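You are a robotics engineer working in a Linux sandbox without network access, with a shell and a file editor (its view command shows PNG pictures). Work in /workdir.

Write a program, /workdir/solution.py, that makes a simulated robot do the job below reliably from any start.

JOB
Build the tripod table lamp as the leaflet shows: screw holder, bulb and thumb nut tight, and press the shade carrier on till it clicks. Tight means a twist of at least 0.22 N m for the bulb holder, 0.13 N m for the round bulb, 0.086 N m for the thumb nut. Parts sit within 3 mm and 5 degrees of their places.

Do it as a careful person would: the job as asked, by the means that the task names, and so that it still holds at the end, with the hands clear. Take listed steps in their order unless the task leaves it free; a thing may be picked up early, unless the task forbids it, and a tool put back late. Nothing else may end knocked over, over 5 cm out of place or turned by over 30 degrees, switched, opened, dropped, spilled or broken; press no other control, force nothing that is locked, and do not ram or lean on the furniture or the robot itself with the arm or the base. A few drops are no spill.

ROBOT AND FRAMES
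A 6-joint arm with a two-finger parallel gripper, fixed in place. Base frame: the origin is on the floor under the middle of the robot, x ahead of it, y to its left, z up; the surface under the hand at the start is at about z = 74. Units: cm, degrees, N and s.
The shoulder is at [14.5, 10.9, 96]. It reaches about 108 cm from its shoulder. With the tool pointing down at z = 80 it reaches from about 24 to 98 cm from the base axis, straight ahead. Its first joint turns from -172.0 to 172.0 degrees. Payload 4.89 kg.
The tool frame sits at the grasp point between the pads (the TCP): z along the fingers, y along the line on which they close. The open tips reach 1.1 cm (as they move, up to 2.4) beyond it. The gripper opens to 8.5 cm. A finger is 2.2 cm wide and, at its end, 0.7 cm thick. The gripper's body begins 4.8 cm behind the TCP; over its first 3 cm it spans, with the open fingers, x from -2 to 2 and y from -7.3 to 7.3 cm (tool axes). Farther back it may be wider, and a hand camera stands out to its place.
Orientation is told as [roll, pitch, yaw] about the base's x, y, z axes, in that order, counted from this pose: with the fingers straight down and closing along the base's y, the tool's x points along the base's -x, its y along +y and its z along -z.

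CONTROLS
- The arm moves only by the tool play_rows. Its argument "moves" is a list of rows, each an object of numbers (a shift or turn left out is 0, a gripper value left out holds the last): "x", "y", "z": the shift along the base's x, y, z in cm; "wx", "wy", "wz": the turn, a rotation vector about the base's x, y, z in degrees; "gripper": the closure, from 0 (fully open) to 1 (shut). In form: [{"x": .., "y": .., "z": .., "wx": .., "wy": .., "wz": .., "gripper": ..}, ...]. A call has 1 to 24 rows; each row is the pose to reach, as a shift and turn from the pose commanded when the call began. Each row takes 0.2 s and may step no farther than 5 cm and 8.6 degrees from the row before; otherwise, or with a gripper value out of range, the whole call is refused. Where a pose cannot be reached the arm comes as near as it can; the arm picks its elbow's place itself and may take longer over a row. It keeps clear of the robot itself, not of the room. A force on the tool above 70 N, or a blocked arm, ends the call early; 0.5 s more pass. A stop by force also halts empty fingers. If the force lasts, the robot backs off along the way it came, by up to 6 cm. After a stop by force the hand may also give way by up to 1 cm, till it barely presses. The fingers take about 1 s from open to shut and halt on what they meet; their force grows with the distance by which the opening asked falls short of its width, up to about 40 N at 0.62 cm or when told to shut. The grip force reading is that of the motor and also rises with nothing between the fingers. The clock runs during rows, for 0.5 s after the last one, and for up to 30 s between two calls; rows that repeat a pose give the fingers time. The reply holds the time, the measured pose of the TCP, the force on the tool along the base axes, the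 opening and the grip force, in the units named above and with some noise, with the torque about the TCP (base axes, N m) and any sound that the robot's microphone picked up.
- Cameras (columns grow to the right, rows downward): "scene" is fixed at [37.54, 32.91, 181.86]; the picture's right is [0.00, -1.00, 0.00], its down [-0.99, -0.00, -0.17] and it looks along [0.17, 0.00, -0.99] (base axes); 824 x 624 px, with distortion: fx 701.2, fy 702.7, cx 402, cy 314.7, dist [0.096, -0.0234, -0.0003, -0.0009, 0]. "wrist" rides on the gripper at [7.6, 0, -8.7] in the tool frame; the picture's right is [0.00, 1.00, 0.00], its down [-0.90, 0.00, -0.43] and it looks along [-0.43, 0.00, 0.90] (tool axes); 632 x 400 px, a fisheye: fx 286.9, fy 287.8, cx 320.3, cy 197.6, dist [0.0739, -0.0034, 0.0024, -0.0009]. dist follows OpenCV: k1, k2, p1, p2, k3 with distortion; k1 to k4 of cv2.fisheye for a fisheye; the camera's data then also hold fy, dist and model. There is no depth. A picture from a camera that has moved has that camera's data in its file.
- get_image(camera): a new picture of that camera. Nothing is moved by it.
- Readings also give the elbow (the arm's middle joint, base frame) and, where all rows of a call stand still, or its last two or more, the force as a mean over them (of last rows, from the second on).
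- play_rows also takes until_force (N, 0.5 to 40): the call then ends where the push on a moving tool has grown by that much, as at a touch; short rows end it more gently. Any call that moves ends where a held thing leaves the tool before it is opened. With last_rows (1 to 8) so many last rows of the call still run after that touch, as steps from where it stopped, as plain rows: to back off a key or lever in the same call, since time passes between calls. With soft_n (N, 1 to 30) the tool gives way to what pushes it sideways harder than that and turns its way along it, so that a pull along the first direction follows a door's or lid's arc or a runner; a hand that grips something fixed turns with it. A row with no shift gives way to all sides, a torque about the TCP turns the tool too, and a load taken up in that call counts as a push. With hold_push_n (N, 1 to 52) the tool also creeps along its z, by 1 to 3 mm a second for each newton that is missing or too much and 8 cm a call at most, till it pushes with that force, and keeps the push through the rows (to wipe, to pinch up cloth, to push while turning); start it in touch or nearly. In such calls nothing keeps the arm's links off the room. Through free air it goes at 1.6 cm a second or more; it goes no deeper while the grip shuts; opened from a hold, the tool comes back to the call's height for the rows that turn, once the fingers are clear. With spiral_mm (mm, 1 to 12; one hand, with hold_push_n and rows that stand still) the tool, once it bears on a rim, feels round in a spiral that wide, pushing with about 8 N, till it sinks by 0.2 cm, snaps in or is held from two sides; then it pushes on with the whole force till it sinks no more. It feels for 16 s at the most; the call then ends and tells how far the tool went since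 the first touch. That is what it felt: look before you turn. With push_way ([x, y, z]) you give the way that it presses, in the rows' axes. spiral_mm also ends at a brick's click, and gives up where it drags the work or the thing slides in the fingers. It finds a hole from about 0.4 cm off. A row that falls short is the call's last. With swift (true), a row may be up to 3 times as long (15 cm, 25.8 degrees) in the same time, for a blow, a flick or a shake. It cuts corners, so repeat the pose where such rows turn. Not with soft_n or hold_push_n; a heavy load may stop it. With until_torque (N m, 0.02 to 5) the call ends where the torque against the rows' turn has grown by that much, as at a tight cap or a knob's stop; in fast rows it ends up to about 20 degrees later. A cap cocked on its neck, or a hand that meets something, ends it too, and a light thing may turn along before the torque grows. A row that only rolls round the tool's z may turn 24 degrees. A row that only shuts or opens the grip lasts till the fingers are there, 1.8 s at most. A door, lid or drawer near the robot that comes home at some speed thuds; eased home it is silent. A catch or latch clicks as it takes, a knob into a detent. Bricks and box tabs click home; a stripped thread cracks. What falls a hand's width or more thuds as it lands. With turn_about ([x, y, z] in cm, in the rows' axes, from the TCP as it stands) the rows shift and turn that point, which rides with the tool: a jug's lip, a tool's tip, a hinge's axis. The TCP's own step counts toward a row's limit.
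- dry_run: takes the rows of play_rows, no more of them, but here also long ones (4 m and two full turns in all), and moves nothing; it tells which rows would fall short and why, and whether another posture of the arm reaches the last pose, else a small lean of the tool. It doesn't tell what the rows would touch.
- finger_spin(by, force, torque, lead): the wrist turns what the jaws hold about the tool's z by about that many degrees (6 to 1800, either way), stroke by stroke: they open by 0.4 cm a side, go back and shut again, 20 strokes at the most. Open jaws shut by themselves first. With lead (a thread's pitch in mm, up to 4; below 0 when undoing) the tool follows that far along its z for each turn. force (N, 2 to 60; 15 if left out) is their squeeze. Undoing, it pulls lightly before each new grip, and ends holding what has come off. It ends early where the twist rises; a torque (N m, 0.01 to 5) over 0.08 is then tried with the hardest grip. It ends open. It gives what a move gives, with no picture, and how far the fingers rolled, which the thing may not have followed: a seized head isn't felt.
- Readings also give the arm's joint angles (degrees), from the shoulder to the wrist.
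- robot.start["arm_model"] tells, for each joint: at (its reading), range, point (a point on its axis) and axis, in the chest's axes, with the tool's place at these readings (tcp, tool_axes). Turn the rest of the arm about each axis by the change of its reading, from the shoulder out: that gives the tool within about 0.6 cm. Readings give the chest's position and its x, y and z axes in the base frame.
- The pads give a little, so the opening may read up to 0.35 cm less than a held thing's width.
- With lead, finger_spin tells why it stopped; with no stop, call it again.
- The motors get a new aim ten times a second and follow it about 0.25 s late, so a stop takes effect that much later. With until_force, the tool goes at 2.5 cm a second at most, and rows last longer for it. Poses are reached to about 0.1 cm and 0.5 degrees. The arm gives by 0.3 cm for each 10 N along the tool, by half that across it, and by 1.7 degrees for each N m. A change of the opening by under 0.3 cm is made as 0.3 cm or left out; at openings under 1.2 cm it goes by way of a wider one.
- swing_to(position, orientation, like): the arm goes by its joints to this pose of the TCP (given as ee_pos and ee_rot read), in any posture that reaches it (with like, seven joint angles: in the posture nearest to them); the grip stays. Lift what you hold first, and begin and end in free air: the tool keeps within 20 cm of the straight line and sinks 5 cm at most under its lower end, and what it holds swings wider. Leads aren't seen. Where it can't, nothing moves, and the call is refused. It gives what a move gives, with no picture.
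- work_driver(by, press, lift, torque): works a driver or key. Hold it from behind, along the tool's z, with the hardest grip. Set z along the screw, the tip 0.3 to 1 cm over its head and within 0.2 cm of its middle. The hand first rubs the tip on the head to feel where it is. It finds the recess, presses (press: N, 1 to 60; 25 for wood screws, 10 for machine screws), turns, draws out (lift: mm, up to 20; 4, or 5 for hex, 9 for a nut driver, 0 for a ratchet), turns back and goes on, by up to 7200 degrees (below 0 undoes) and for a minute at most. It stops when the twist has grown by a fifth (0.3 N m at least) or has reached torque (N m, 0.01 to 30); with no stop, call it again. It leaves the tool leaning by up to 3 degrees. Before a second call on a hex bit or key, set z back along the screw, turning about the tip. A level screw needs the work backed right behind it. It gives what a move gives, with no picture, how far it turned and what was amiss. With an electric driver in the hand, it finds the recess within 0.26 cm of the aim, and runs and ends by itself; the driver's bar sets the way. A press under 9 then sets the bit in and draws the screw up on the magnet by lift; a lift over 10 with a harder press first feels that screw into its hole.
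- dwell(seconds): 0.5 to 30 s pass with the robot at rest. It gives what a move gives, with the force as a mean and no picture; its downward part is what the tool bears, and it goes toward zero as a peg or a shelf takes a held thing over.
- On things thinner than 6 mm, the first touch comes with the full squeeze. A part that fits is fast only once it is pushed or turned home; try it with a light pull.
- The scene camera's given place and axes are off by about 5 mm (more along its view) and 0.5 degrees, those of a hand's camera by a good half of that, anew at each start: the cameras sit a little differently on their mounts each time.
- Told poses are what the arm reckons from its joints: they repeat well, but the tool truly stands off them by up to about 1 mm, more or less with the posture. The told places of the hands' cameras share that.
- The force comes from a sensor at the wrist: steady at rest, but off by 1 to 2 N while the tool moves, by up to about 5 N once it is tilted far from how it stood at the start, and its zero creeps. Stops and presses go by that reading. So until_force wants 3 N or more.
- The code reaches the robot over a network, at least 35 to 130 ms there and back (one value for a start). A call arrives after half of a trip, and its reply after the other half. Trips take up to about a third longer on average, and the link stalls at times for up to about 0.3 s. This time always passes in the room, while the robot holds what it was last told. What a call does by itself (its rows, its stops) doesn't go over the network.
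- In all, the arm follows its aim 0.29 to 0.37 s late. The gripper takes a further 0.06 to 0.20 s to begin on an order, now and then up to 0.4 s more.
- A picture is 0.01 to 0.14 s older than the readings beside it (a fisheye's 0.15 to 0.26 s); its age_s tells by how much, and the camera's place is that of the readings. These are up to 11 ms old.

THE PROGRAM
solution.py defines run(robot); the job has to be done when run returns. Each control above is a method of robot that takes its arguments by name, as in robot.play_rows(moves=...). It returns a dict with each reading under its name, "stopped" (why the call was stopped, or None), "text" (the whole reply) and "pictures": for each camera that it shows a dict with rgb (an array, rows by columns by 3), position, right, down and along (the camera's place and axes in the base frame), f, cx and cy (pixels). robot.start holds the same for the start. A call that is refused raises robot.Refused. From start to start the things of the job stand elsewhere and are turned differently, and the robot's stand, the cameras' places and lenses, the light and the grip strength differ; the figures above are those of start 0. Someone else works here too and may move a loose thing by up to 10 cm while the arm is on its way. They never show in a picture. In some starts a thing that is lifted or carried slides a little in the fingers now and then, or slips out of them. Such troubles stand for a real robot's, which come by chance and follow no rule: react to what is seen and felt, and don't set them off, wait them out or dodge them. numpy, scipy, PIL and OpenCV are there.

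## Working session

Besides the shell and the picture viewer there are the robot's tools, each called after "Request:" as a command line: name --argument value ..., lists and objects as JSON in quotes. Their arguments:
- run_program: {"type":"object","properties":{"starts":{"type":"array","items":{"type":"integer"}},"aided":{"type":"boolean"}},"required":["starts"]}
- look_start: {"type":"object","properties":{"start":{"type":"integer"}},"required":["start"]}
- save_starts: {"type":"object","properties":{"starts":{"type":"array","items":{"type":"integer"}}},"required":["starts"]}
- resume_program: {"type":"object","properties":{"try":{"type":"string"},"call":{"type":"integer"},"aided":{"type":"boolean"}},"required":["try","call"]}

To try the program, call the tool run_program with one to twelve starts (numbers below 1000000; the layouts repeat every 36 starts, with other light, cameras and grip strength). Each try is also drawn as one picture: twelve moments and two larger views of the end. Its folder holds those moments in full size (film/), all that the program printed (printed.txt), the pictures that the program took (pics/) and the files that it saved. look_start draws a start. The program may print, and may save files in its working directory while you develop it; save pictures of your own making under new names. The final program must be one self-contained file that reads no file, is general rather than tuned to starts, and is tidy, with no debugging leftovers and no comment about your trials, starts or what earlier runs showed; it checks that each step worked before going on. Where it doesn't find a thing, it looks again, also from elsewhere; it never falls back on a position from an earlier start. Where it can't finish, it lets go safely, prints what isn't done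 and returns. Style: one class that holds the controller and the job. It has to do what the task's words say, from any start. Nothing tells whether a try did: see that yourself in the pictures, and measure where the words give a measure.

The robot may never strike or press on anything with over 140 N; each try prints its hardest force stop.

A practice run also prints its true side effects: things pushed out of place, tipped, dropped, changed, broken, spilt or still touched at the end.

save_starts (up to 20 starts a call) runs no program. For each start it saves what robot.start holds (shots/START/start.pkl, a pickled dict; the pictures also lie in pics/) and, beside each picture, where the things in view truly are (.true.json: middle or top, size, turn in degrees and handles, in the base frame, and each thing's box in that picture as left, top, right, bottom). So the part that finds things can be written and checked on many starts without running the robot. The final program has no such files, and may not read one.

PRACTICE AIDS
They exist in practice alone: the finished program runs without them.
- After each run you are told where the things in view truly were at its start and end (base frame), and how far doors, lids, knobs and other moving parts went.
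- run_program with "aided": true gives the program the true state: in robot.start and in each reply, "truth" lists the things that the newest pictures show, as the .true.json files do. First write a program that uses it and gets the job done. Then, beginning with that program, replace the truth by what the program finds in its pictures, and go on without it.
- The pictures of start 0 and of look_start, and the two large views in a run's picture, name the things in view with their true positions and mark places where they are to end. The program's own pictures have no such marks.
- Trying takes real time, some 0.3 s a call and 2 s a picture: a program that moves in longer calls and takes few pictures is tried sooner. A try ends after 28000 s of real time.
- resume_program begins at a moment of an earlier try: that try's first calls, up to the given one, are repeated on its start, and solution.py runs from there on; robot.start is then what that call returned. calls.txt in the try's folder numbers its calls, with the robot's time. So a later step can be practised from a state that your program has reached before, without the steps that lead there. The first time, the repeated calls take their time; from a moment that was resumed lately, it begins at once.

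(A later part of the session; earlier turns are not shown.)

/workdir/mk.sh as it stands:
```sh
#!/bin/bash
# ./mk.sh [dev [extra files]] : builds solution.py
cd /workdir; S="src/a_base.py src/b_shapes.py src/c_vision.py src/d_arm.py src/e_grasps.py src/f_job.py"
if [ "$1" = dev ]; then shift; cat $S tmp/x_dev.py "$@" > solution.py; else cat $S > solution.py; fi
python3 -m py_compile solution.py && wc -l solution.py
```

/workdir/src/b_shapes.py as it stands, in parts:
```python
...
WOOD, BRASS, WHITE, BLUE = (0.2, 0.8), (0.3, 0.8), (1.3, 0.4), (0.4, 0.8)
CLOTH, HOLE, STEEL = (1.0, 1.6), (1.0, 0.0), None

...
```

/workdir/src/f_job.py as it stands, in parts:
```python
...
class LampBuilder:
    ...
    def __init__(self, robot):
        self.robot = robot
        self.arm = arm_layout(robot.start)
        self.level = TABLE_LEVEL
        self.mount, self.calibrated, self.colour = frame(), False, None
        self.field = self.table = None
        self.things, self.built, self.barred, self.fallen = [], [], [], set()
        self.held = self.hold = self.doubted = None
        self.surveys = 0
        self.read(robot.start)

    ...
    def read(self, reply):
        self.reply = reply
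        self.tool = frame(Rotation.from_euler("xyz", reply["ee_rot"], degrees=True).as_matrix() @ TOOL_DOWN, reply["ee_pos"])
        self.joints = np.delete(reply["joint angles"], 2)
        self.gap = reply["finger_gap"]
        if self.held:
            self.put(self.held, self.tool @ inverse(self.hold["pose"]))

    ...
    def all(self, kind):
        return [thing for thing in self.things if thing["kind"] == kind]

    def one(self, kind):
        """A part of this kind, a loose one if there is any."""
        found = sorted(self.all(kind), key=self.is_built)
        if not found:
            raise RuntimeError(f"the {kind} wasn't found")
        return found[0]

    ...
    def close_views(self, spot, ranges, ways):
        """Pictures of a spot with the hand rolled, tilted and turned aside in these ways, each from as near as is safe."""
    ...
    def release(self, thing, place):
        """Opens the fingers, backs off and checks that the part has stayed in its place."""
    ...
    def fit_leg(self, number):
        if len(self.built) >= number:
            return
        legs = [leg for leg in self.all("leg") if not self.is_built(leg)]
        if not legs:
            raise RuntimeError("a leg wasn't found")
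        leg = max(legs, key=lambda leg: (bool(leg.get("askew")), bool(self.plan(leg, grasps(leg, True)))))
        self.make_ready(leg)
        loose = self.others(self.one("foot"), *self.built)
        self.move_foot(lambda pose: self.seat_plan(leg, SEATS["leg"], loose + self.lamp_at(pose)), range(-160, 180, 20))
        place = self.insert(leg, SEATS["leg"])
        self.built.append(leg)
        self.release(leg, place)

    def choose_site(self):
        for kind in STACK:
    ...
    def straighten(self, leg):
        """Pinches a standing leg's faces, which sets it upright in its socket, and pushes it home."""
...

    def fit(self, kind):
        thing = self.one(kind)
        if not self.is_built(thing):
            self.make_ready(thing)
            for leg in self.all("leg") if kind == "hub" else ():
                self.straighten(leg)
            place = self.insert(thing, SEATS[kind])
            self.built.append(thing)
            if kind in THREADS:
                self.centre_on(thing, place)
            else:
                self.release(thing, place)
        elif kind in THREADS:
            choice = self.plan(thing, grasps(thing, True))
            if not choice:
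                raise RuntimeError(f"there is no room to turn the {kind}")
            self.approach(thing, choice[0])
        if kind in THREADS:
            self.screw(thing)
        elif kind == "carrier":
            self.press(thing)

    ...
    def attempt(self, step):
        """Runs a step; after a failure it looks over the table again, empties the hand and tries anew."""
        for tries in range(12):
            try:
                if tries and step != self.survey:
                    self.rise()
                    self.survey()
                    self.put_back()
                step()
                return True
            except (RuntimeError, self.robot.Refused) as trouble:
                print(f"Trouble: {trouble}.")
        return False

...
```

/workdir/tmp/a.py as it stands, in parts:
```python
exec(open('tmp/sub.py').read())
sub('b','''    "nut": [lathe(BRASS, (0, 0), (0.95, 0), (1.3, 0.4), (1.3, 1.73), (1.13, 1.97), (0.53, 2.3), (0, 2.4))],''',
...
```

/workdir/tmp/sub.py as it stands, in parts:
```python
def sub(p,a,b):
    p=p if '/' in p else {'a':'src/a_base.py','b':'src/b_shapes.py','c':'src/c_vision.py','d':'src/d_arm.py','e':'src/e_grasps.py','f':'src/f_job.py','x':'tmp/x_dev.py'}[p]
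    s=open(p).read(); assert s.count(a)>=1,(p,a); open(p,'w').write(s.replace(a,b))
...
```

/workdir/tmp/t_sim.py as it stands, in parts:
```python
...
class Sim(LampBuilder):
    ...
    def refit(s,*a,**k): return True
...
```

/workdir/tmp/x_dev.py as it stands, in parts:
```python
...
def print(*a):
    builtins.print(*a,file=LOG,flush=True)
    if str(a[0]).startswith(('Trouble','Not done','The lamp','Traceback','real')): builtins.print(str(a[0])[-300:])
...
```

```bash
cd /workdir && python3 - <<'E'
exec(open('tmp/sub.py').read())
sub('b','CLOTH, HOLE, STEEL = (1.0, 1.6), (1.0, 0.0), None','WOOD_ON_WOOD, CLOTH, HOLE, STEEL = (1.0, 0.8), (1.0, 1.6), (1.0, 0.0), None')
sub('f','''        self.built.append(leg)
        self.release(leg, place)
''','''        self.built.append(leg)
        leg["surface"] = WOOD_ON_WOOD
        self.release(leg, place)
''')
sub('f','''            for leg in self.all("leg") if kind == "hub" else ():
                self.straighten(leg)
''','''            if kind == "hub":
                for leg in self.all("leg"):
                    self.straighten(leg)
            elif kind == "shade":
                self.sight_legs()
''')
sub('f','''    def fit(self, kind):
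''','''    def sight_legs(self):
        """Measures from several sides how the tripod is turned, before the shade hides it."""
        foot = self.one("foot")
        views = self.close_views(foot["pose"][:3, 3] + 4 * Z, (22, 26, 30, 35),
                                 ((0, 25, -60), (0, 45, -45), (0, 40, 0), (0, 45, 45), (0, 25, 60)))
        if len(views) > 1:
            self.refit(foot, views, (foot["pose"], (0.4, 0.4, 0.08, 0, 0, 3)))

    def fit(self, kind):
''')
sub('f','''            except (RuntimeError, self.robot.Refused) as trouble:
                print(f"Trouble: {trouble}.")
        return False''','''            except self.troubles as trouble:
                print(f"Trouble: {trouble}.")
        return False''')
sub('f','''        except (RuntimeError, self.robot.Refused) as trouble:
            print(f"Trouble: {trouble}.")
        print(''','''        except self.troubles as trouble:
            print(f"Trouble: {trouble}.")
        print(''')
sub('f','''        self.robot = robot
''','''        self.robot, self.troubles = robot, (RuntimeError, ValueError, LookupError, robot.Refused)
''')
E
cat tmp/simall.sh tmp/chaos.sh; cat tmp/t_sim.py | head -80; cat src/d_arm.py src/e_grasps.py
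```

```text
#!/bin/bash
cd /workdir; export OMP_NUM_THREADS=1 OPENBLAS_NUM_THREADS=1
echo ${@:-$(seq 0 35)} | tr ' ' '\n' | xargs -P2 -I{} sh -c "timeout ${T:-40} python3 tmp/t_sim.py {} 2>&1 | tail -1 | grep . || echo {} timeout" | sort -n
#!/bin/bash
cd /workdir; export OMP_NUM_THREADS=1 OPENBLAS_NUM_THREADS=1
echo "$@" | tr ' ' '\n' | xargs -P2 -I{} sh -c "timeout ${T:-200} python3 tmp/t_chaos.py {} 2>&1 | tail -1 | grep . || echo {} timeout"
# offline kinematic mock: runs the planner through the whole job
exec(open('tmp/lib.py').read())
for f in ('e_grasps','f_job'): exec(compile(open(f'src/{f}.py').read(),f'src/{f}.py','exec'))
import traceback
np.set_printoptions(precision=1,suppress=True,linewidth=170)
V=os.environ.get('V')
class Sim(LampBuilder):
    def __init__(s,i):
        S=pickle.load(open(f'tmp/st/{i}.pkl','rb')); s.S=S
        class R: Refused=ValueError; start=None
        s.robot=R
        s.arm=S['arm']; s.level=74.; s.things=S['things']; s.built=[]; s.held=s.hold=None; s.field=distance_field(S['heights']); s.table=S['table']
        s.tool=S['tool']; s.joints=S['joints']; s.gap=8.5; s.ev=[]; s.rows=0; s.least=(9,''); s.stage=''; s.doubted=None; s.reply={'wrist_force':[0,0,0],'heard':'snap'}; s.barred=[]; s.fallen=set()
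    def follow(s,poses,**o):
        for p in poses:
            q=arm_joints(s.arm,p)
            if q is None: raise RuntimeError(f'MOCK unreachable {p[:3,3]} from q {s.joints}')
            if abs(q-s.joints).max()>45: raise RuntimeError(f'MOCK joint jump {s.joints} {q}')
            if robot_spheres(s.arm,q,s.gap)[1]<0: s.ev.append('!self')
            s.joints=q; s.tool=p; s.rows+=1
            if s.held: s.put(s.held,s.tool@inverse(s.hold['pose']))
        return True
    def set_gap(s,g):
        s.gap=max(g,s.want) if g<s.gap else g
    want=0
    def pick(s,t,hold,lift=4.0):
        if V: print('  pick',t['kind'],centre(t),'tilt %.0f'%angle((t['pose']@hold['pose'])[:3,2],-Z),'room %.2f'%s.pick_room(t,hold,s.others(t)),arm_joints(s.arm,t['pose']@hold['pose']))
        s.want=hold['width']; s.gap=hold['opening']; super().pick(t,hold,lift); s.want=0
    def grip(s,k,w): s.gap=w
    def pause(s): pass
    def look(s): return None
    def tour(s,poses):
        for pose in poses:
            path=s.route(pose) if s.room_at(arm_joints(s.arm,pose),s.gap,s.others(s.held),s.load())>AMPLE else None
            if path: s.follow(path)
            else: s.ev.append('noview')
        return []
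    def refit(s,*a,**k): return True
    def measure_hold(s,v): pass
    def measure_base(s,b): pass
    def find_turn(s,*a): return True
    def measure_tip(s,v,r): pass
    def feel(s,way,f=4):
        if f==11: s.touches=[-1.0]
        k=s.touches.pop(0) if s.touches else .5; s.line(shifted(s.tool,unit(way)*(k if k>0 else np.linalg.norm(way)+k))); return True
    touches=[]
    def insert(s,t,seat): s.touches=[2,.65,.3,.45,.01,1.15] if t['kind']=='leg' else [-1.2,-.7] if seat.beside else [-.7]; return super().insert(t,seat)
    def survey(s): pass
    def set_down(s,g): s.touches=[-.4]; super().set_down(g)
    def screw(s,t):
        t['pose']=shifted(t['pose'],-SEATS[t['kind']].travel*Z); s.let_go(ROUND_GRIPS[t['kind']][0]+1.5)
    def relay(s,t,sh=()):
        a=centre(t); r=super().relay(t,sh); s.ev.append('relay %s %.0f t%.0f'%(t['kind'],np.linalg.norm(centre(t)-a),angle(t['pose'][:3,2],Z))+'X'*(not r)); return r
    def carry_foot(s,hold,pose,lift):
        d=difference(s.one('foot')['pose'],pose); r=super().carry_foot(hold,pose,lift)
        if 1: s.ev.append('foot %.0f/%.0f%s'%(np.linalg.norm(d[:3]),d[5],'^'*(lift>2)))
        return r
    def attempt(s,step):
        t0=time.time()
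        try: step(); return True
        except RuntimeError as e:
            s.ev.append(f'** {e}')
            if V: traceback.print_exc()
            return False
        finally:
            if time.time()-t0>12: s.ev.append('(%.0fs)'%(time.time()-t0))
def picture(s):
    h=s.S['heights']; k=6
    im=np.where(np.isinf(h),40,np.where(h>0,200-5*np.minimum(h,28),np.where(s.table,245,215))).astype(np.uint8); im=cv2.cvtColor(cv2.resize(im[::-1,::-1].copy(),None,fx=k,fy=k,interpolation=cv2.INTER_NEAREST),cv2.COLOR_GRAY2BGR)
    px=lambda p:(int((AREA[1][1]-.5-p[1])*k),int((AREA[1][0]-.5-p[0])*k))
    for r in (40,60,80,92): cv2.circle(im,px(s.arm['base']),r*k,(200,160,160),1)
    for t in s.things:
        col={'bulb':(0,0,255),'stand':(255,0,0),'carrier':(0,160,200),'leg':(30,70,130),'nut':(255,0,255),'holder':(0,160,0)}.get(t['kind'],(90,130,170))
        for p in placed_spheres(t): cv2.circle(im,px(p),int(p[3]*k*.7),col,-1)
    return im[:int(118*k),int(18*k):int(140*k)]
if __name__=='__main__':
  ims=[]
  for i in map(int,sys.argv[1:]):
    s=Sim(i); t0=time.time(); ims.append(picture(s))
    import io,contextlib
# ---------------------------------------------------------------- arm and clearance

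BODY_CORNER, BODY_RADIUS, SELF_MARGIN = (14.0, -6.5), 20.0, 3.0


def arm_layout(start):
    """Link lengths and joint ranges, read from the arm's own description."""
    model = start["arm_model"]
    point = np.array(model["point"]) + start["chest position"]
    tcp = np.array(model["tcp"]) + start["chest position"]
    side = heading(model["at"][0] + 90)
    flat = point - np.outer((point - point[0]) @ side, side)
    return dict(
        base=point[0],
        upper=np.linalg.norm(flat[3] - flat[1]),
        fore=np.linalg.norm(flat[4] - flat[3]),
        link=np.linalg.norm(flat[6] - flat[5] + np.array(model["axis"][6]) * ((flat[5] - flat[6]) @ model["axis"][6])),
        hand=(tcp - point[5]) @ model["axis"][6],
        offset=(point[5] - point[0]) @ side,
        limits=np.delete(np.array(model["range"]), 2, axis=0))


def arm_chain(arm, q):
    """Tool pose at these joint angles, and the corner points of the arm."""
    out, side = heading(q[0]), heading(q[0] + 90)
    a, b, c, d = np.radians([q[1], q[1] + q[2], q[1] + q[2] - q[3], q[4]])
    elbow = arm["base"] + arm["upper"] * (np.sin(a) * out + np.cos(a) * Z)
    first = elbow + arm["fore"] * (np.sin(b) * out + np.cos(b) * Z)
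    link = np.cos(c) * out - np.sin(c) * Z
    second = first + arm["offset"] * side
    third = second + arm["link"] * link
    z = np.cos(d) * side - np.sin(d) * (np.sin(c) * out + np.cos(c) * Z)
    x = turn(z, q[5]) @ -link
    tool = frame(np.column_stack([x, np.cross(z, x), z]), third + arm["hand"] * z)
    return tool, (elbow, first, second, third)


def arm_joints(arm, tool):
    """Joint angles for a tool pose, elbow up and well within all limits, or None."""
    z = tool[:3, 2]
    third = tool[:3, 3] - arm["hand"] * z - arm["base"]
    radius = np.hypot(*third[:2])
    if radius < 1.7 * arm["offset"]:
        return None
    q1 = bearing(third) - np.degrees(np.arcsin(arm["offset"] / radius))
    out, side = heading(q1), heading(q1 + 90)
    pitch = np.arctan2(-z @ out, -z[2])
    link = np.cos(pitch) * out - np.sin(pitch) * Z
    first = third - arm["link"] * link
    reach, rise, a, b = first @ out, first[2], arm["upper"], arm["fore"]
    bend = (reach ** 2 + rise ** 2 - a * a - b * b) / (2 * a * b)
    if not np.cos(np.radians(160)) < bend < np.cos(np.radians(14)):
        return None
    q3 = np.arccos(bend)
    q2 = np.arctan2(reach, rise) - np.arctan2(b * np.sin(q3), a + b * bend)
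    q6 = np.arctan2(np.cross(-link, tool[:3, 0]) @ z, -link @ tool[:3, 0])
    q = np.r_[q1, np.degrees([q2, q3, q2 + q3 - pitch, np.arccos(np.clip(z @ side, -1, 1)), q6])]
    inside = np.all(q > arm["limits"][:, 0] + 3) and np.all(q < arm["limits"][:, 1] - 3)
    return q if inside and 15 < q[4] < 143 else None


def finger_reach(gap):
    """How far the finger tips stand beyond the TCP at this opening."""
    return 1.1 + 5.75 * (np.sqrt(1 - ((gap / 2 - 0.57) / 5.75) ** 2) - 0.765)


def beads(a, b, radius, step=None):
    """A row of spheres (x, y, z, radius) that covers a capsule."""
    n = int(np.ceil(np.linalg.norm(np.subtract(b, a)) / (step or radius))) + 1
    return np.c_[np.linspace(a, b, n), np.full(n, radius)]


@functools.lru_cache(maxsize=None)
def hand_spheres(gap):
    """Spheres that fill the hand, in the tool frame."""
    end, half = finger_reach(gap), gap / 2
    swing = np.radians(40) - np.arcsin((half - 0.57) / 5.75)
    crank = (3.06 + 3.15 * np.cos(swing) + 0.38 * np.sin(swing), -8.35 + 3.15 * np.sin(swing) - 0.38 * np.cos(swing))
    knuckle, hinge = (half + 2.55, end - 5.1), (half + 0.75, end - 4.45)
    links = [((half + 0.38, end - 0.33), (half + 0.38, end - 3.75), 0.38, (-0.77, 0, 0.77)),
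             ((half + 0.75, end - 3.5), knuckle, 0.55, (-0.55, 0.55)),
             (knuckle, crank, 0.6, (-0.8, 0.8)),
             (crank, (3.06, -8.35), 0.7, (0,)),
             (hinge, (1.32, -7.75), 0.6, (-1.35, 0, 1.35))]
    rows = [beads((x, s * a[0], a[1]), (x, s * b[0], b[1]), radius, 0.7)
            for a, b, radius, offsets in links for x in offsets for s in (-1, 1)]
    rows += [beads((0, -1.8, -7.0), (0, 1.8, -7.0), 2.1), beads((0, 0, -10.5), (0, 0, -20), 4.1, 2),
             beads((3, 0, -12), (6.5, 0, -10.7), 1.0), beads((8.2, 0, -10), (8.2, 0, -10), 2.3)]
    rows += [beads((x, y, -8.6), (x, y, -11.2), 1.2) for x in (-4.2, -5.5) for y in (-0.7, 0.7)]
    return np.vstack(rows)


def robot_spheres(arm, q, gap, load=None):
    """Spheres that fill the arm, the hand and its load, and how much nearer the robot may come to itself."""
    tool, (elbow, first, second, third) = arm_chain(arm, q)
    side = second - first
    hand = hand_spheres(round(gap, 1))
    hand = hand if load is None else np.vstack([hand, load])
    hand = np.c_[apply(tool, hand[:, :3]), hand[:, 3]]
    links = np.vstack([beads(arm["base"] + side, elbow + side, 6.0), beads(elbow, first, 5.0)])
    leeway = min((cdist(hand[:, :3], links[:, :3]) - links[:, 3] - hand[:, 3:]).min() - SELF_MARGIN,
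                 *((end[:2] - BODY_CORNER).max() for end in (elbow, elbow + side)),
                 *(np.hypot(*(joint - arm["base"])[:2]) - BODY_RADIUS for joint in (first, second, third)))
    return np.vstack([hand, links[4:], beads(first - 0.22 * side, first + 0.22 * side, 7.0, 3), beads(first, second, 5.0, 3),
                      beads(second - 0.2 * (third - second), third, 4.7, 3),
                      beads(third - 2 * tool[:3, 2], third + 4 * tool[:3, 2], 4.7, 3)]), leeway


def straight(start, end, step):
    """Poses along a straight line, no more than `step` cm and 7 degrees apart."""
    way = difference(start, end)
    n = int(max(np.linalg.norm(way[:3]) / step, np.linalg.norm(way[3:]) / 7)) + 1
    return [moved(start, way * (i + 1) / n) for i in range(n)]


def joint_distance(a, b):
    """The most, in cm, that the tool can travel between two sets of joint angles."""
    return abs(b - a) @ [1.7, 1.5, 1.1, 0.6, 0.6, 0.4]


def joint_steps(a, b):
    """Joint angles from a to b in steps that move the tool by less than a row may."""
    return np.linspace(a, b, int(joint_distance(a, b) / 4) + 2)[1:]


def cheapest_path(lengths, surcharge):
    """Nodes on the cheapest way from node 0 to node 1; a link's surcharge is worked out only when it is wanted."""
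    priced = set()
    while True:
        total, before = csgraph.dijkstra(lengths, indices=0, return_predecessors=True)
        if total[1] == np.inf:
            return None
        path = [1]
        while path[0]:
            path.insert(0, before[path[0]])
        links = list(zip(path, path[1:]))
        unpriced = [link for link in links[-1:] + links if link not in priced]
        if not unpriced:
            return path
        priced.add(unpriced[0])
        lengths[unpriced[0]] += surcharge(*unpriced[0])


def thinned(start, poses):
    """Leaves out the poses that a row of at most 4 cm and 7 degrees can pass over."""
    kept = [start]
    for pose, following in zip(poses, poses[1:]):
        if not alike(kept[-1], following, 4, 6.9):
            kept.append(pose)
    return kept[1:] + poses[-1:]


def backed(tool, distance):
    return shifted(tool, -distance * tool[:3, 2])


def leaning(azimuth, tilt, roll=0):
    """Orientation of a tool that points down, leant towards an azimuth, then rolled."""
    return turn(Z, azimuth) @ turn(Y, -tilt) @ turn(Z, roll) @ TOOL_DOWN


# ---------------------------------------------------------------- grasps and seats

# Round parts: width between the pads, and how low on the part the finger tips go.
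ROUND_GRIPS = {"foot": (0.98, 14.6), "hub": (5.7, 0.35), "holder": (4.46, 1.2), "bulb": (3.85, GLOBE_HEIGHT - 1.2),
               "shade": (2.36, 9.82), "nut": (2.66, 0.55)}

# The width and the height at which they are taken when they lie on the side, and when they stand on the head.
UPSET_GRIPS = {"hub": ((5.7, 1.0), (5.7, 1.0)), "holder": ((4.46, 2.1), (5.6, 0.2)), "nut": ((2.66, 1.15), (2.66, 1.0))}


def seat_on(base, height, entry, looks, beside=0.0, travel=0.0):
    """How a part goes onto its base: its height there when set down, how far it enters, the heights above
    that at which to look, how far beside the hole to feel for the rim, and its way when screwed or pressed."""
    return SimpleNamespace(base=base, height=height, entry=entry, looks=looks, beside=beside, travel=travel)


SEATS = {"leg": seat_on("foot", SOCKET_FLOOR + LEG_HALF, 1.4, (3.0,), 1.2),
         "hub": seat_on("foot", 13.0, 2.0, (5.0,)),
         "holder": seat_on("hub", 2.4, 0.8, (3.0,), 0.9, 0.4),
         "bulb": seat_on("holder", 2.85, 0.7, (2.8,), 1.25, 0.8),
         "carrier": seat_on("holder", 1.3, 2.05, (9.0, 3.2), travel=0.9),
         "shade": seat_on("carrier", SADDLE_TOP - BOSS_BOTTOM, 2.0, (13.0, 4.0)),
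         "nut": seat_on("shade", BOSS_TOP + 0.53, 0.27, (2.4,), 0.7, 0.53)}
STAND_SEAT = seat_on("stand", STAND_FLOOR, 1.6, (3.5,), 1.35)
SEAT_YAWS = {"carrier": range(30, 360, 60), "shade": range(60, 360, 120)}

# Shifts in cm along and across the hand camera's line of sight by which a part feels for its hole, in turn.
PROBES = sorted(((0.11 * i, 0.11 * j) for i in range(-3, 4) for j in range(-2, 3) if np.hypot(i, 1.5 * j) < 3.4),
                key=lambda step: np.hypot(step[0], 1.5 * step[1]))
LEG_PROBES = ((-0.45, -0.3), (-1.05, -0.3), (0.15, -0.3), (-0.6, -0.7))
LEG_TILT = 21

# Screwed parts: the thread's pitch in mm, the twist in N m to which they are tightened, and how far in cm
# the hand bears down meanwhile, so that what lies beneath doesn't turn along.
THREADS = {"holder": (1.5, 0.33, 0.5), "bulb": (2.6, 0.2, 0.25), "nut": (0.85, 0.15, 0.45)}


def grasp(rot, tips, width, cost=0.0):
    """A hold on a part: the tool's pose in the part's frame, with the finger tips' middle at `tips`."""
    return dict(pose=frame(rot, tips - rot[:, 2] * finger_reach(width)), width=width, opening=width + 1.3, cost=cost)


def tool_axes(z, y):
    return np.column_stack([np.cross(y, z), y, z])


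def round_grasps(kind, tilts):
    width, low = ROUND_GRIPS[kind]
    for tilt, azimuth in itertools.product(tilts, range(0, 360, 20)):
        rot = leaning(azimuth, tilt)
        inset = 1.1 - min(abs(tilt) / 40, 0.5)
        corner = Z * low - np.sign(tilt or 1) * inset * heading(azimuth)
        yield grasp(rot, corner - np.sign(tilt or 1) * 1.1 * rot[:, 0], width, abs(tilt) / 40)


def upset_grasps(thing, turning):
    """Holds across a round part that lies on its side or head; those for turning it over lean half the way."""
    up, kind = thing["pose"][2, :3], thing["kind"]
    on_head = up[2] < -0.7
    width, height = UPSET_GRIPS[kind][int(on_head)]
    tilts = ((135, 128, 142) if on_head else (45, 52, 59, 38)) if turning else range(45, 181, 15)
    for tilt, azimuth, flip, past in itertools.product(tilts, range(0, 360, 20), (0, 180), (0.8, 0.45, 0.15)):
        rot = leaning(azimuth, tilt, flip)
        if rot[:, 2] @ up < -0.55 and abs(rot[:, 1] @ up) < 0.2:
            yield grasp(rot, Z * height + past * rot[:, 2], width, 1.8 - past + rot[:, 2] @ up + 3 * abs(rot[:, 1] @ up))


def leg_grasps(leg, final):
    """Holds on a lying leg's slanted middle; the final ones lean so that it can be stood up with the hand clear of the rod."""
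    middle = unit([LEG_OFFSET, 0, -LEG_KINK])
    up = max((side * face for face in (Y, np.cross(middle, Y)) for side in (1, -1)), key=lambda face: leg["pose"][2, :3] @ face)
    width = 2 * (LEG_WIDTH if up[1] else LEG_THICK)
    choices = [(50, 1.0, 0, 0), (56, 1.5, 0, 0.15), (60, 2.0, 0, 0.3)]
    if not final:
        choices = [(slope, offset + np.sign(slope - 90), 0, abs(slope - 90) / 40 + abs(offset) / 6)
                   for slope in (89, 75, 60, 45, 105, 120, 135) for offset in (0, 2, -2, 3.6, -3.6)]
        choices += [(slope, 0, roll, 2.5) for slope in (89, 70, 110) for roll in (16, -16)]
    ends = (np.sign(up[0]),) if final and not up[1] else (1, -1)
    for end, (slope, offset, roll, cost) in itertools.product(ends, choices):
        along = end * middle
        z = np.cos(np.radians(slope)) * along - np.sin(np.radians(slope)) * up
        rot = tool_axes(z, np.cross(up, along))
        rot = turn(along, roll) @ (rot if rot[:, 0] @ along > 0 else tool_axes(z, -rot[:, 1]))
        depth = 0.5 - abs(roll) / 30
        hold = grasp(rot, along * offset - depth * up + np.sign(90 - slope) * 1.1 * rot[:, 0], width, cost)
        yield hold
        if not final:
            yield dict(hold, opening=width + 0.7, cost=cost + 0.8)


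def lying_bulb_grasps(bulb, final):
    """Holds on the globe; the final ones lean towards the cap, so that the bulb can be stood up."""
    up = bulb["pose"][2, :3]
    across = unit(np.cross(up, Z))
    pitches = (28, 18, 38) if final else range(-50, 51, 10)
    for pitch, yaw, roll, flip in itertools.product(pitches, (0, 15, -15), (0,) if final else (0, 12, -12, 22, -22), (1, -1)):
        y = turn(up, yaw) @ across
        spin = turn(np.cross(y, up), roll)
        rot = spin @ tool_axes(turn(y, pitch) @ -up, flip * y)
        past = 1.1 - abs(roll) / 35 - max(abs(pitch) - 30, 0) / 80
        cost = abs(pitch - 28 * final) / 50 + abs(yaw) / 40 + abs(roll) / 20 + 0.3 * final * (rot[2, 0] > 0)
        yield grasp(rot, Z * GLOBE_HEIGHT + past * rot[:, 2], ROUND_GRIPS["bulb"][0], cost)


def carrier_grasps(carrier, final):
    """Holds across both wires, or across the ring where the wires lie one above the other."""
    up = carrier["pose"][2, :3]
    roll = wrap(90 - bearing(up), 180)
    if not lies(carrier):
        holds = [(X, 6.0, 1.0, 5.66, 0)]
    elif abs(roll) > 32:
        holds = [(unit(np.cross(up, Z)), 0.9, 1.0, 5.36, 0)]
    else:
        holds = [(heading(-share * roll), height, past + abs(share * roll) / 35, 5.28 * heading(share * roll)[0] + 0.38,
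                  share + 1.1 - past)
                 for share, height in ((0, 4.5), (0, 3.5), (0.25, 3.3), (0.5, 3.3), (0.65, 2.6)) for past in (1.1, 0.85, 0.6)]
    slopes = (75, 65, 85, 55, 45) if final else range(45, 150, 10)
    for (y, height, past, width, cost), slope, side, flip in itertools.product(holds, slopes, (1, -1), (1, -1)):
        rot = tool_axes(turn(side * y, slope) @ -Z, flip * y)
        awkward = abs(slope - (75 if final else 100)) / 60 + 0.4 * final * (rot[2, 0] > 0)
        if rot[:, 2] @ up < -0.1:
            yield grasp(rot, Z * height + past * rot[:, 2], width, cost + awkward)


def wire_grasps(carrier):
    """Holds on one wire of a lying carrier, for which the hand needs little room and may lean well aside."""
    up = carrier["pose"][2, :3]
    for side, lean, slope, flip in itertools.product((1, -1), (0, 20, -20, 35, -35), (90, 65, 115), (1, -1)):
        y = turn(Z, lean) @ unit(np.cross(up, Z))
        rot = tool_axes(turn(y, slope) @ Z, flip * y)
        yield grasp(rot, np.array([2.64 * side, 0, 4.5]) + 0.6 * rot[:, 2], 0.38, 2.5 + abs(lean) / 60)


def grasps(thing, final):
    """Holds by which a part can be fitted (final), or just carried to a better place."""
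    kind = thing["kind"]
    if kind == "leg":
        return list(leg_grasps(thing, final))
    if kind == "carrier":
        return [*carrier_grasps(thing, final), *(wire_grasps(thing) if lies(thing) and not final else ())]
    if kind == "bulb" and lies(thing):
        return list(lying_bulb_grasps(thing, final))
    if kind in UPSET_GRIPS and upset(thing):
        return list(upset_grasps(thing, final))
    if not final:
        return list(round_grasps(kind, (0, 12, 24, 34, -24, -36, -48)))
    return list(round_grasps(kind, {"shade": (0, 8, 16, 24), "hub": (0, 10, 20)}.get(kind, (0,))))


def seat_poses(kind, seat, foot_yaw=0, taken=()):
    """Poses that a part may take on its base, in the base's frame, in which the foot is turned by `foot_yaw`."""
    if kind != "leg":
        return [frame(turn(Z, foot_yaw + yaw), Z * seat.height) for yaw in SEAT_YAWS.get(kind, range(0, 360, 20))]
    upright = [frame(turn(Z, a), heading(a) * (SOCKET_RADIUS - LEG_OFFSET) + Z * seat.height) for a in (0, 120, 240)]
    return [pose @ frame(turn(Y, flip)) for pose in upright for flip in (0, 180)
            if all(np.linalg.norm(pose[:3, 3] - spot) > 2 for spot in taken)]


def leading_corner(pose, hold):
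    """The corner of an upright leg's lower end that is farthest from the hand and the rod, and the two ways to it."""
    ahead, outward = pose[:3, 1] * (1 if hold["pose"][1, 2] > -0.3 else -1), pose[:3, 0] * np.sign(pose[2, 2])
    return tip(part("leg", pose)) + LEG_THICK * ahead + LEG_WIDTH * outward, ahead, outward


def above(kind, place, hold, lift):
    """Tool pose that holds a part over its place; an upright leg is tilted over its leading corner."""
    tool = place @ hold["pose"]
    if kind == "leg" and abs(place[2, 2]) > 0.9:
        corner, ahead, outward = leading_corner(place, hold)
        tool = frame(turn(np.cross(Z, ahead + outward), LEG_TILT), corner) @ shifted(tool, -corner)
    return shifted(tool, lift * Z)


def standing_leg_grasps(leg):
    """Holds from above on the two faces of a leg that stands in its socket."""
    upright = turn(Y, 90 - 90 * np.sign(leg["pose"][2, 2]))
    return [dict(grasp(upright @ leaning(azimuth, 0), upright @ [-0.8, 0, 2.9], 2 * LEG_THICK), opening=3.8) for azimuth in (0, 180)]
```

```bash
cd /workdir && T=120 tmp/simall.sh 0 5 12 23 27 33 | cut -c1-200; ./mk.sh dev; python3 -c "import ast;ast.parse(open('solution.py').read())"
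```

```text
0 OK 14s 1197 rows foot 2/-60; relay nut 5 t0; foot 9/0
5 OK 14s 1259 rows foot 0/-120; foot 6/0
12 OK 15s 1347 rows foot 2/-40; foot 0/-120; foot 2/0
23 OK 21s 1319 rows foot 0/-120; relay bulb 18 t74; foot 16/0; (13s)
27 OK 13s 1194 rows foot 0/20; foot 0/-60; foot 26/0^
33 OK 18s 1443 rows foot 0/-40; foot 0/-120; relay carrier 26 t101; foot 41/0^
2266 solution.py
```

Request:
run_program --starts '[89,90,91,92,93,94,95,96]' --aided true

```text
start 89: the program ran to its end; ended at 2509 s after 1137 calls; force stops 0; side effects: none; picture: runs/063_start89/film.png
truly, at the start (base frame, cm): lamp foot middle [28.0, 70.9, 82.1], turned -129.0 degrees; lamp leg middle [43.1, 63.2, 74.7], turned -51.0 degrees; lamp leg middle [53.4, 56.5, 74.7], turned -60.0 degrees; lamp leg middle [59.9, 48.3, 74.7], turned -57.0 degrees; lamp hub middle [31.6, 55.3, 75.0], turned -21.0 degrees; drum shade middle [18.2, 93.0, 79.3], turned 72.0 degrees; bulb holder middle [40.5, 45.5, 75.8], turned 56.0 degrees; round bulb middle [32.0, 36.9, 75.5], turned -3.0 degrees; shade carrier middle [19.5, 49.2, 75.8], turned -107.0 degrees; thumb nut middle [20.8, 60.5, 75.2], turned 168.0 degrees; block letter middle [53.4, 28.6, 77.4], turned -45.0 degrees; bulb stand middle [49.9, 36.4, 75.0], turned -45.0 degrees; block letter middle [59.8, 35.0, 77.4], turned -45.0 degrees; block letter middle [59.0, 23.0, 77.4], turned -45.0 degrees
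truly, at the end (base frame, cm): lamp foot middle [31.9, 72.0, 82.1], turned 151.0 degrees; lamp leg middle [28.5, 72.0, 81.6], turned 1.0 degrees; lamp leg middle [33.5, 69.1, 81.6], turned -58.0 degrees; lamp hub middle [31.9, 72.1, 88.0], turned -24.0 degrees; drum shade middle [31.9, 72.0, 95.3], turned -89.0 degrees; bulb holder middle [31.9, 72.0, 90.8], turned 45.0 degrees; round bulb middle [31.9, 72.0, 94.4], turned 74.0 degrees; shade carrier middle [31.9, 72.0, 95.4], turned 35.0 degrees; thumb nut middle [31.9, 72.0, 101.8], turned 64.0 degrees
Trouble: the bulb doesn't show in its place.
Trouble: the holder isn't between the fingers.
Trouble: the nut slipped out of the fingers.
Trouble: the nut slipped out of the fingers.
The lamp is built.
real 1265 s cpu 184 s mem 386 MB

start 90: the program ran to its end; ended at 1913 s after 934 calls; force stops 0; side effects: none; picture: runs/063_start90/film.png
truly, at the start (base frame, cm): lamp foot middle [33.8, 69.2, 82.1], turned -38.0 degrees; lamp leg middle [45.7, 59.2, 74.7], turned -64.0 degrees; lamp leg middle [53.7, 53.7, 74.7], turned -45.0 degrees; lamp leg middle [59.0, 48.4, 74.7], turned -45.0 degrees; lamp hub middle [27.8, 53.9, 75.0], turned 79.0 degrees; drum shade middle [13.3, 84.4, 79.3], turned -108.0 degrees; bulb holder middle [31.2, 36.2, 75.8], turned 133.0 degrees; round bulb middle [64.7, 44.3, 75.5], turned 7.0 degrees; shade carrier middle [17.8, 59.1, 75.8], turned -25.0 degrees; thumb nut middle [5.7, 54.8, 75.2], turned -166.0 degrees; block letter middle [59.0, 23.0, 77.4], turned -45.0 degrees; block letter middle [53.4, 28.6, 77.4], turned -45.0 degrees; block letter middle [64.7, 17.3, 77.4], turned -45.0 degrees; block letter middle [65.4, 29.3, 77.4], turned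 -45.0 degrees; block letter middle [59.8, 35.0, 77.4], turned -45.0 degrees; block letter middle [71.1, 23.7, 77.4], turned -45.0 degrees
truly, at the end (base frame, cm): lamp foot middle [34.0, 67.0, 82.1], turned -77.0 degrees; lamp leg middle [36.2, 64.5, 81.6], turned -47.0 degrees; lamp leg middle [30.7, 66.3, 81.6], turned -167.0 degrees; lamp hub middle [33.9, 67.0, 88.0], turned 86.0 degrees; drum shade middle [33.9, 67.1, 95.2], turned 168.0 degrees; bulb holder middle [34.0, 67.0, 90.8], turned 90.0 degrees; round bulb middle [34.0, 67.0, 94.4], turned 39.0 degrees; shade carrier middle [34.0, 67.0, 95.4], turned 111.0 degrees; thumb nut middle [34.0, 67.0, 101.7], turned -3.0 degrees
Trouble: the leg isn't where it was.
The lamp is built.
real 1053 s cpu 112 s mem 298 MB

start 91: the program ran to its end; ended at 1857 s after 919 calls; force stops 0; side effects: none; picture: runs/063_start91/film.png
truly, at the start (base frame, cm): lamp foot middle [67.8, 14.9, 82.1], turned -177.0 degrees; lamp leg middle [71.0, 2.5, 74.7], turned -90.0 degrees; lamp leg middle [72.0, -5.3, 74.7], turned -87.0 degrees; lamp leg middle [74.1, -16.5, 74.7], turned -94.0 degrees; lamp hub middle [44.8, -0.3, 75.0], turned -43.0 degrees; drum shade middle [74.1, 49.6, 79.3], turned -24.0 degrees; bulb holder middle [50.7, 22.5, 75.8], turned 156.0 degrees; round bulb middle [38.9, -11.0, 75.5], turned 131.0 degrees; shade carrier middle [49.9, 36.4, 75.8], turned -106.0 degrees; thumb nut middle [39.8, 28.8, 75.2], turned -7.0 degrees; bulb stand middle [56.0, -14.5, 75.0], turned -90.0 degrees; block letter middle [62.0, -22.5, 77.4], turned -90.0 degrees; block letter middle [53.0, -22.5, 77.4], turned -90.0 degrees; lamp leaflet middle [90.1, 13.1, 87.3], turned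 -90.0 degrees; block letter middle [62.0, -30.5, 77.4], turned -90.0 degrees; block letter middle [53.0, -30.5, 77.4], turned -90.0 degrees
truly, at the end (base frame, cm): lamp foot middle [68.0, 14.1, 82.1], turned 108.0 degrees; lamp leg middle [65.6, 16.5, 81.6], turned -42.0 degrees; lamp leg middle [71.3, 15.1, 81.6], turned 19.0 degrees; lamp leg middle [67.3, 10.9, 81.6], turned -102.0 degrees; drum shade middle [68.0, 14.2, 95.3], turned -9.0 degrees; bulb holder middle [68.0, 14.1, 90.7], turned 73.0 degrees; round bulb middle [68.0, 14.1, 94.4], turned 158.0 degrees; shade carrier middle [68.0, 14.1, 95.4], turned 112.0 degrees; thumb nut middle [68.0, 14.1, 101.8], turned -76.0 degrees; bulb stand middle [56.0, -14.5, 75.0], turned -90.0 degrees
The lamp is built.
real 1113 s cpu 131 s mem 278 MB

start 92: the program ran to its end; ended at 1919 s after 878 calls; force stops 0; side effects: none; picture: runs/063_start92/film.png
truly, at the start (base frame, cm): lamp foot middle [35.6, 60.1, 82.1], turned -40.0 degrees; lamp leg middle [52.0, 55.5, 74.7], turned -45.0 degrees; lamp leg middle [57.7, 50.3, 74.7], turned -44.0 degrees; lamp leg middle [60.9, 40.9, 74.7], turned -41.0 degrees; lamp hub middle [34.7, 41.6, 75.0], turned -52.0 degrees; drum shade middle [31.6, 92.2, 79.3], turned -131.0 degrees; bulb holder middle [20.6, 46.7, 75.8], turned 80.0 degrees; round bulb middle [44.2, 47.6, 75.5], turned 49.0 degrees; shade carrier middle [18.7, 64.2, 75.8], turned 42.0 degrees; thumb nut middle [45.2, 69.1, 75.2], turned -9.0 degrees
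truly, at the end (base frame, cm): lamp foot middle [8.0, 54.1, 82.1], turned -81.0 degrees; lamp leg middle [9.2, 57.2, 81.6], turned 69.0 degrees; lamp leg middle [4.6, 53.5, 81.6], turned 9.0 degrees; lamp leg middle [10.1, 51.4, 81.6], turned -50.0 degrees; lamp hub middle [8.0, 54.1, 88.0], turned -30.0 degrees; drum shade middle [8.1, 54.0, 95.2], turned 162.0 degrees; bulb holder middle [8.0, 54.1, 90.8], turned 32.0 degrees; round bulb middle [8.0, 54.1, 94.4], turned -103.0 degrees; shade carrier middle [8.0, 54.1, 95.4], turned 43.0 degrees; thumb nut middle [8.0, 54.1, 101.7], turned -160.0 degrees
Trouble: the leg isn't where it was.
The lamp is built.
real 1065 s cpu 141 s mem 306 MB

start 93: the program ran to its end; ended at 1629 s after 731 calls; force stops 0; side effects: none; picture: runs/063_start93/film.png
truly, at the start (base frame, cm): lamp foot middle [65.3, 22.0, 82.1], turned 0.0 degrees; lamp leg middle [61.4, 7.6, 74.7], turned -97.0 degrees; lamp leg middle [70.0, -2.3, 74.7], turned -75.0 degrees; lamp leg middle [73.4, -14.0, 74.7], turned -85.0 degrees; lamp hub middle [49.4, 27.6, 75.0], turned -104.0 degrees; drum shade middle [68.3, 42.4, 79.3], turned 5.0 degrees; bulb holder middle [48.6, 2.7, 75.8], turned 74.0 degrees; round bulb middle [48.5, 14.8, 75.5], turned -139.0 degrees; shade carrier middle [49.6, 50.2, 75.8], turned 70.0 degrees; thumb nut middle [42.0, 34.2, 75.2], turned 176.0 degrees; bulb stand middle [56.0, -14.5, 75.0], turned -90.0 degrees; block letter middle [53.0, -22.5, 77.4], turned -90.0 degrees; block letter middle [62.0, -22.5, 77.4], turned -90.0 degrees; block letter middle [53.0, -30.5, 77.4], turned -90.0 degrees; block letter middle [62.0, -30.5, 77.4], turned -90.0 degrees; block letter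 middle [71.0, -30.5, 77.4], turned -90.0 degrees
truly, at the end (base frame, cm): lamp foot middle [65.4, 21.9, 82.1], turned -146.0 degrees; lamp leg middle [63.5, 24.7, 81.6], turned 124.0 degrees; lamp leg middle [63.9, 18.9, 81.6], turned -115.0 degrees; drum shade middle [65.4, 21.8, 95.3], turned -144.0 degrees; bulb holder middle [65.4, 21.9, 90.8], turned 45.0 degrees; round bulb middle [65.4, 21.9, 94.4], turned 171.0 degrees; shade carrier middle [65.4, 21.9, 95.4], turned -24.0 degrees; thumb nut middle [65.4, 21.9, 101.7], turned -2.0 degrees
The lamp is built.
real 912 s cpu 118 s mem 279 MB

start 94: the program ran to its end; ended at 1822 s after 820 calls; force stops 0; side effects: none; picture: runs/063_start94/film.png
truly, at the start (base frame, cm): lamp foot middle [26.3, 70.5, 82.1], turned 139.0 degrees; lamp leg middle [48.5, 72.8, 74.7], turned -45.0 degrees; lamp leg middle [53.1, 67.3, 74.7], turned -43.0 degrees; lamp leg middle [62.8, 59.7, 74.7], turned -20.0 degrees; lamp hub middle [20.4, 54.3, 75.0], turned -158.0 degrees; drum shade middle [5.8, 84.7, 79.3], turned -31.0 degrees; bulb holder middle [67.7, 71.4, 75.8], turned 46.0 degrees; round bulb middle [35.3, 56.6, 75.5], turned 149.0 degrees; shade carrier middle [41.5, 77.2, 75.8], turned -47.0 degrees; thumb nut middle [28.3, 89.2, 75.2], turned -85.0 degrees
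truly, at the end (base frame, cm): lamp foot middle [38.0, 44.0, 82.1], turned 35.0 degrees; lamp leg middle [34.6, 43.8, 81.6], turned 8.0 degrees; lamp leg middle [39.9, 41.2, 81.6], turned 125.0 degrees; lamp leg middle [39.4, 47.1, 81.6], turned 65.0 degrees; lamp hub middle [38.1, 43.9, 88.0], turned -165.0 degrees; drum shade middle [38.0, 44.1, 95.3], turned 156.0 degrees; bulb holder middle [38.0, 44.0, 90.8], turned 8.0 degrees; round bulb middle [38.0, 44.0, 94.4], turned 95.0 degrees; shade carrier middle [38.0, 44.1, 95.4], turned 156.0 degrees; thumb nut middle [38.0, 44.1, 101.8], turned 79.0 degrees; block letter middle [53.4, 42.8, 77.4], turned -45.0 degrees; bulb stand middle [49.7, 50.6, 75.0], turned -45.0 degrees; block letter middle [59.0, 37.1, 77.4], turned -45.0 degrees; block letter middle [59.8, 49.1, 77.4], turned -45.0 degrees
The lamp is built.
real 972 s cpu 108 s mem 293 MB

start 95: the program ran to its end; ended at 1722 s after 805 calls; force stops 0; side effects: none; picture: runs/063_start95/film.png
truly, at the start (base frame, cm): lamp foot middle [46.5, 68.4, 82.1], turned -102.0 degrees; lamp leg middle [62.4, 58.5, 74.7], turned -45.0 degrees; lamp leg middle [67.9, 53.7, 74.7], turned -45.0 degrees; lamp leg middle [73.2, 48.4, 74.7], turned -45.0 degrees; lamp hub middle [52.7, 37.6, 75.0], turned 63.0 degrees; drum shade middle [29.3, 93.5, 79.3], turned 133.0 degrees; bulb holder middle [41.0, 43.9, 75.8], turned -129.0 degrees; round bulb middle [83.2, 54.2, 75.5], turned 124.0 degrees; shade carrier middle [29.8, 56.3, 75.8], turned 11.0 degrees; thumb nut middle [28.2, 70.9, 75.2], turned 174.0 degrees; block letter middle [67.5, 28.6, 77.4], turned -45.0 degrees; bulb stand middle [64.0, 36.4, 75.0], turned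 -45.0 degrees; block letter middle [73.2, 23.0, 77.4], turned -45.0 degrees; block letter middle [73.9, 35.0, 77.4], turned -45.0 degrees
truly, at the end (base frame, cm): lamp foot middle [56.2, 56.0, 82.1], turned 139.0 degrees; lamp leg middle [58.5, 58.5, 81.6], turned -130.0 degrees; lamp leg middle [52.9, 56.7, 81.6], turned -11.0 degrees; lamp leg middle [57.3, 52.8, 81.6], turned 109.0 degrees; drum shade middle [56.2, 56.0, 95.3], turned 20.0 degrees; bulb holder middle [56.2, 56.0, 90.8], turned -179.0 degrees; round bulb middle [56.2, 56.0, 94.4], turned -160.0 degrees; shade carrier middle [56.3, 56.0, 95.4], turned 19.0 degrees; thumb nut middle [56.4, 55.9, 101.8], turned -18.0 degrees
The lamp is built.
real 936 s cpu 105 s mem 288 MB

start 96: the program ran to its end; ended at 2004 s after 894 calls; force stops 0; side effects: none; picture: runs/063_start96/film.png
truly, at the start (base frame, cm): lamp foot middle [49.1, 76.5, 82.1], turned -20.0 degrees; lamp leg middle [60.4, 65.8, 74.7], turned -32.0 degrees; lamp leg middle [68.6, 61.6, 74.7], turned -42.0 degrees; lamp leg middle [72.2, 54.3, 74.7], turned -42.0 degrees; lamp hub middle [37.8, 65.5, 75.0], turned 11.0 degrees; drum shade middle [30.0, 92.4, 79.3], turned -24.0 degrees; bulb holder middle [44.2, 48.7, 75.8], turned 78.0 degrees; round bulb middle [85.6, 65.6, 75.5], turned -31.0 degrees; shade carrier middle [22.1, 60.7, 75.8], turned 159.0 degrees; thumb nut middle [34.5, 55.2, 75.2], turned -31.0 degrees
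truly, at the end (base frame, cm): lamp foot middle [56.1, 58.0, 82.1], turned -123.0 degrees; lamp leg middle [55.8, 54.7, 81.6], turned 87.0 degrees; lamp leg middle [53.2, 59.9, 81.6], turned -33.0 degrees; lamp hub middle [56.0, 58.1, 88.0], turned -28.0 degrees; drum shade middle [56.1, 58.1, 95.3], turned -125.0 degrees; bulb holder middle [56.1, 58.0, 90.8], turned 55.0 degrees; round bulb middle [56.1, 58.0, 94.4], turned 116.0 degrees; shade carrier middle [56.1, 58.0, 95.4], turned -5.0 degrees; thumb nut middle [56.0, 58.0, 101.8], turned 152.0 degrees
Trouble: the leg isn't between the fingers.
The lamp is built.
real 1054 s cpu 137 s mem 291 MB
```

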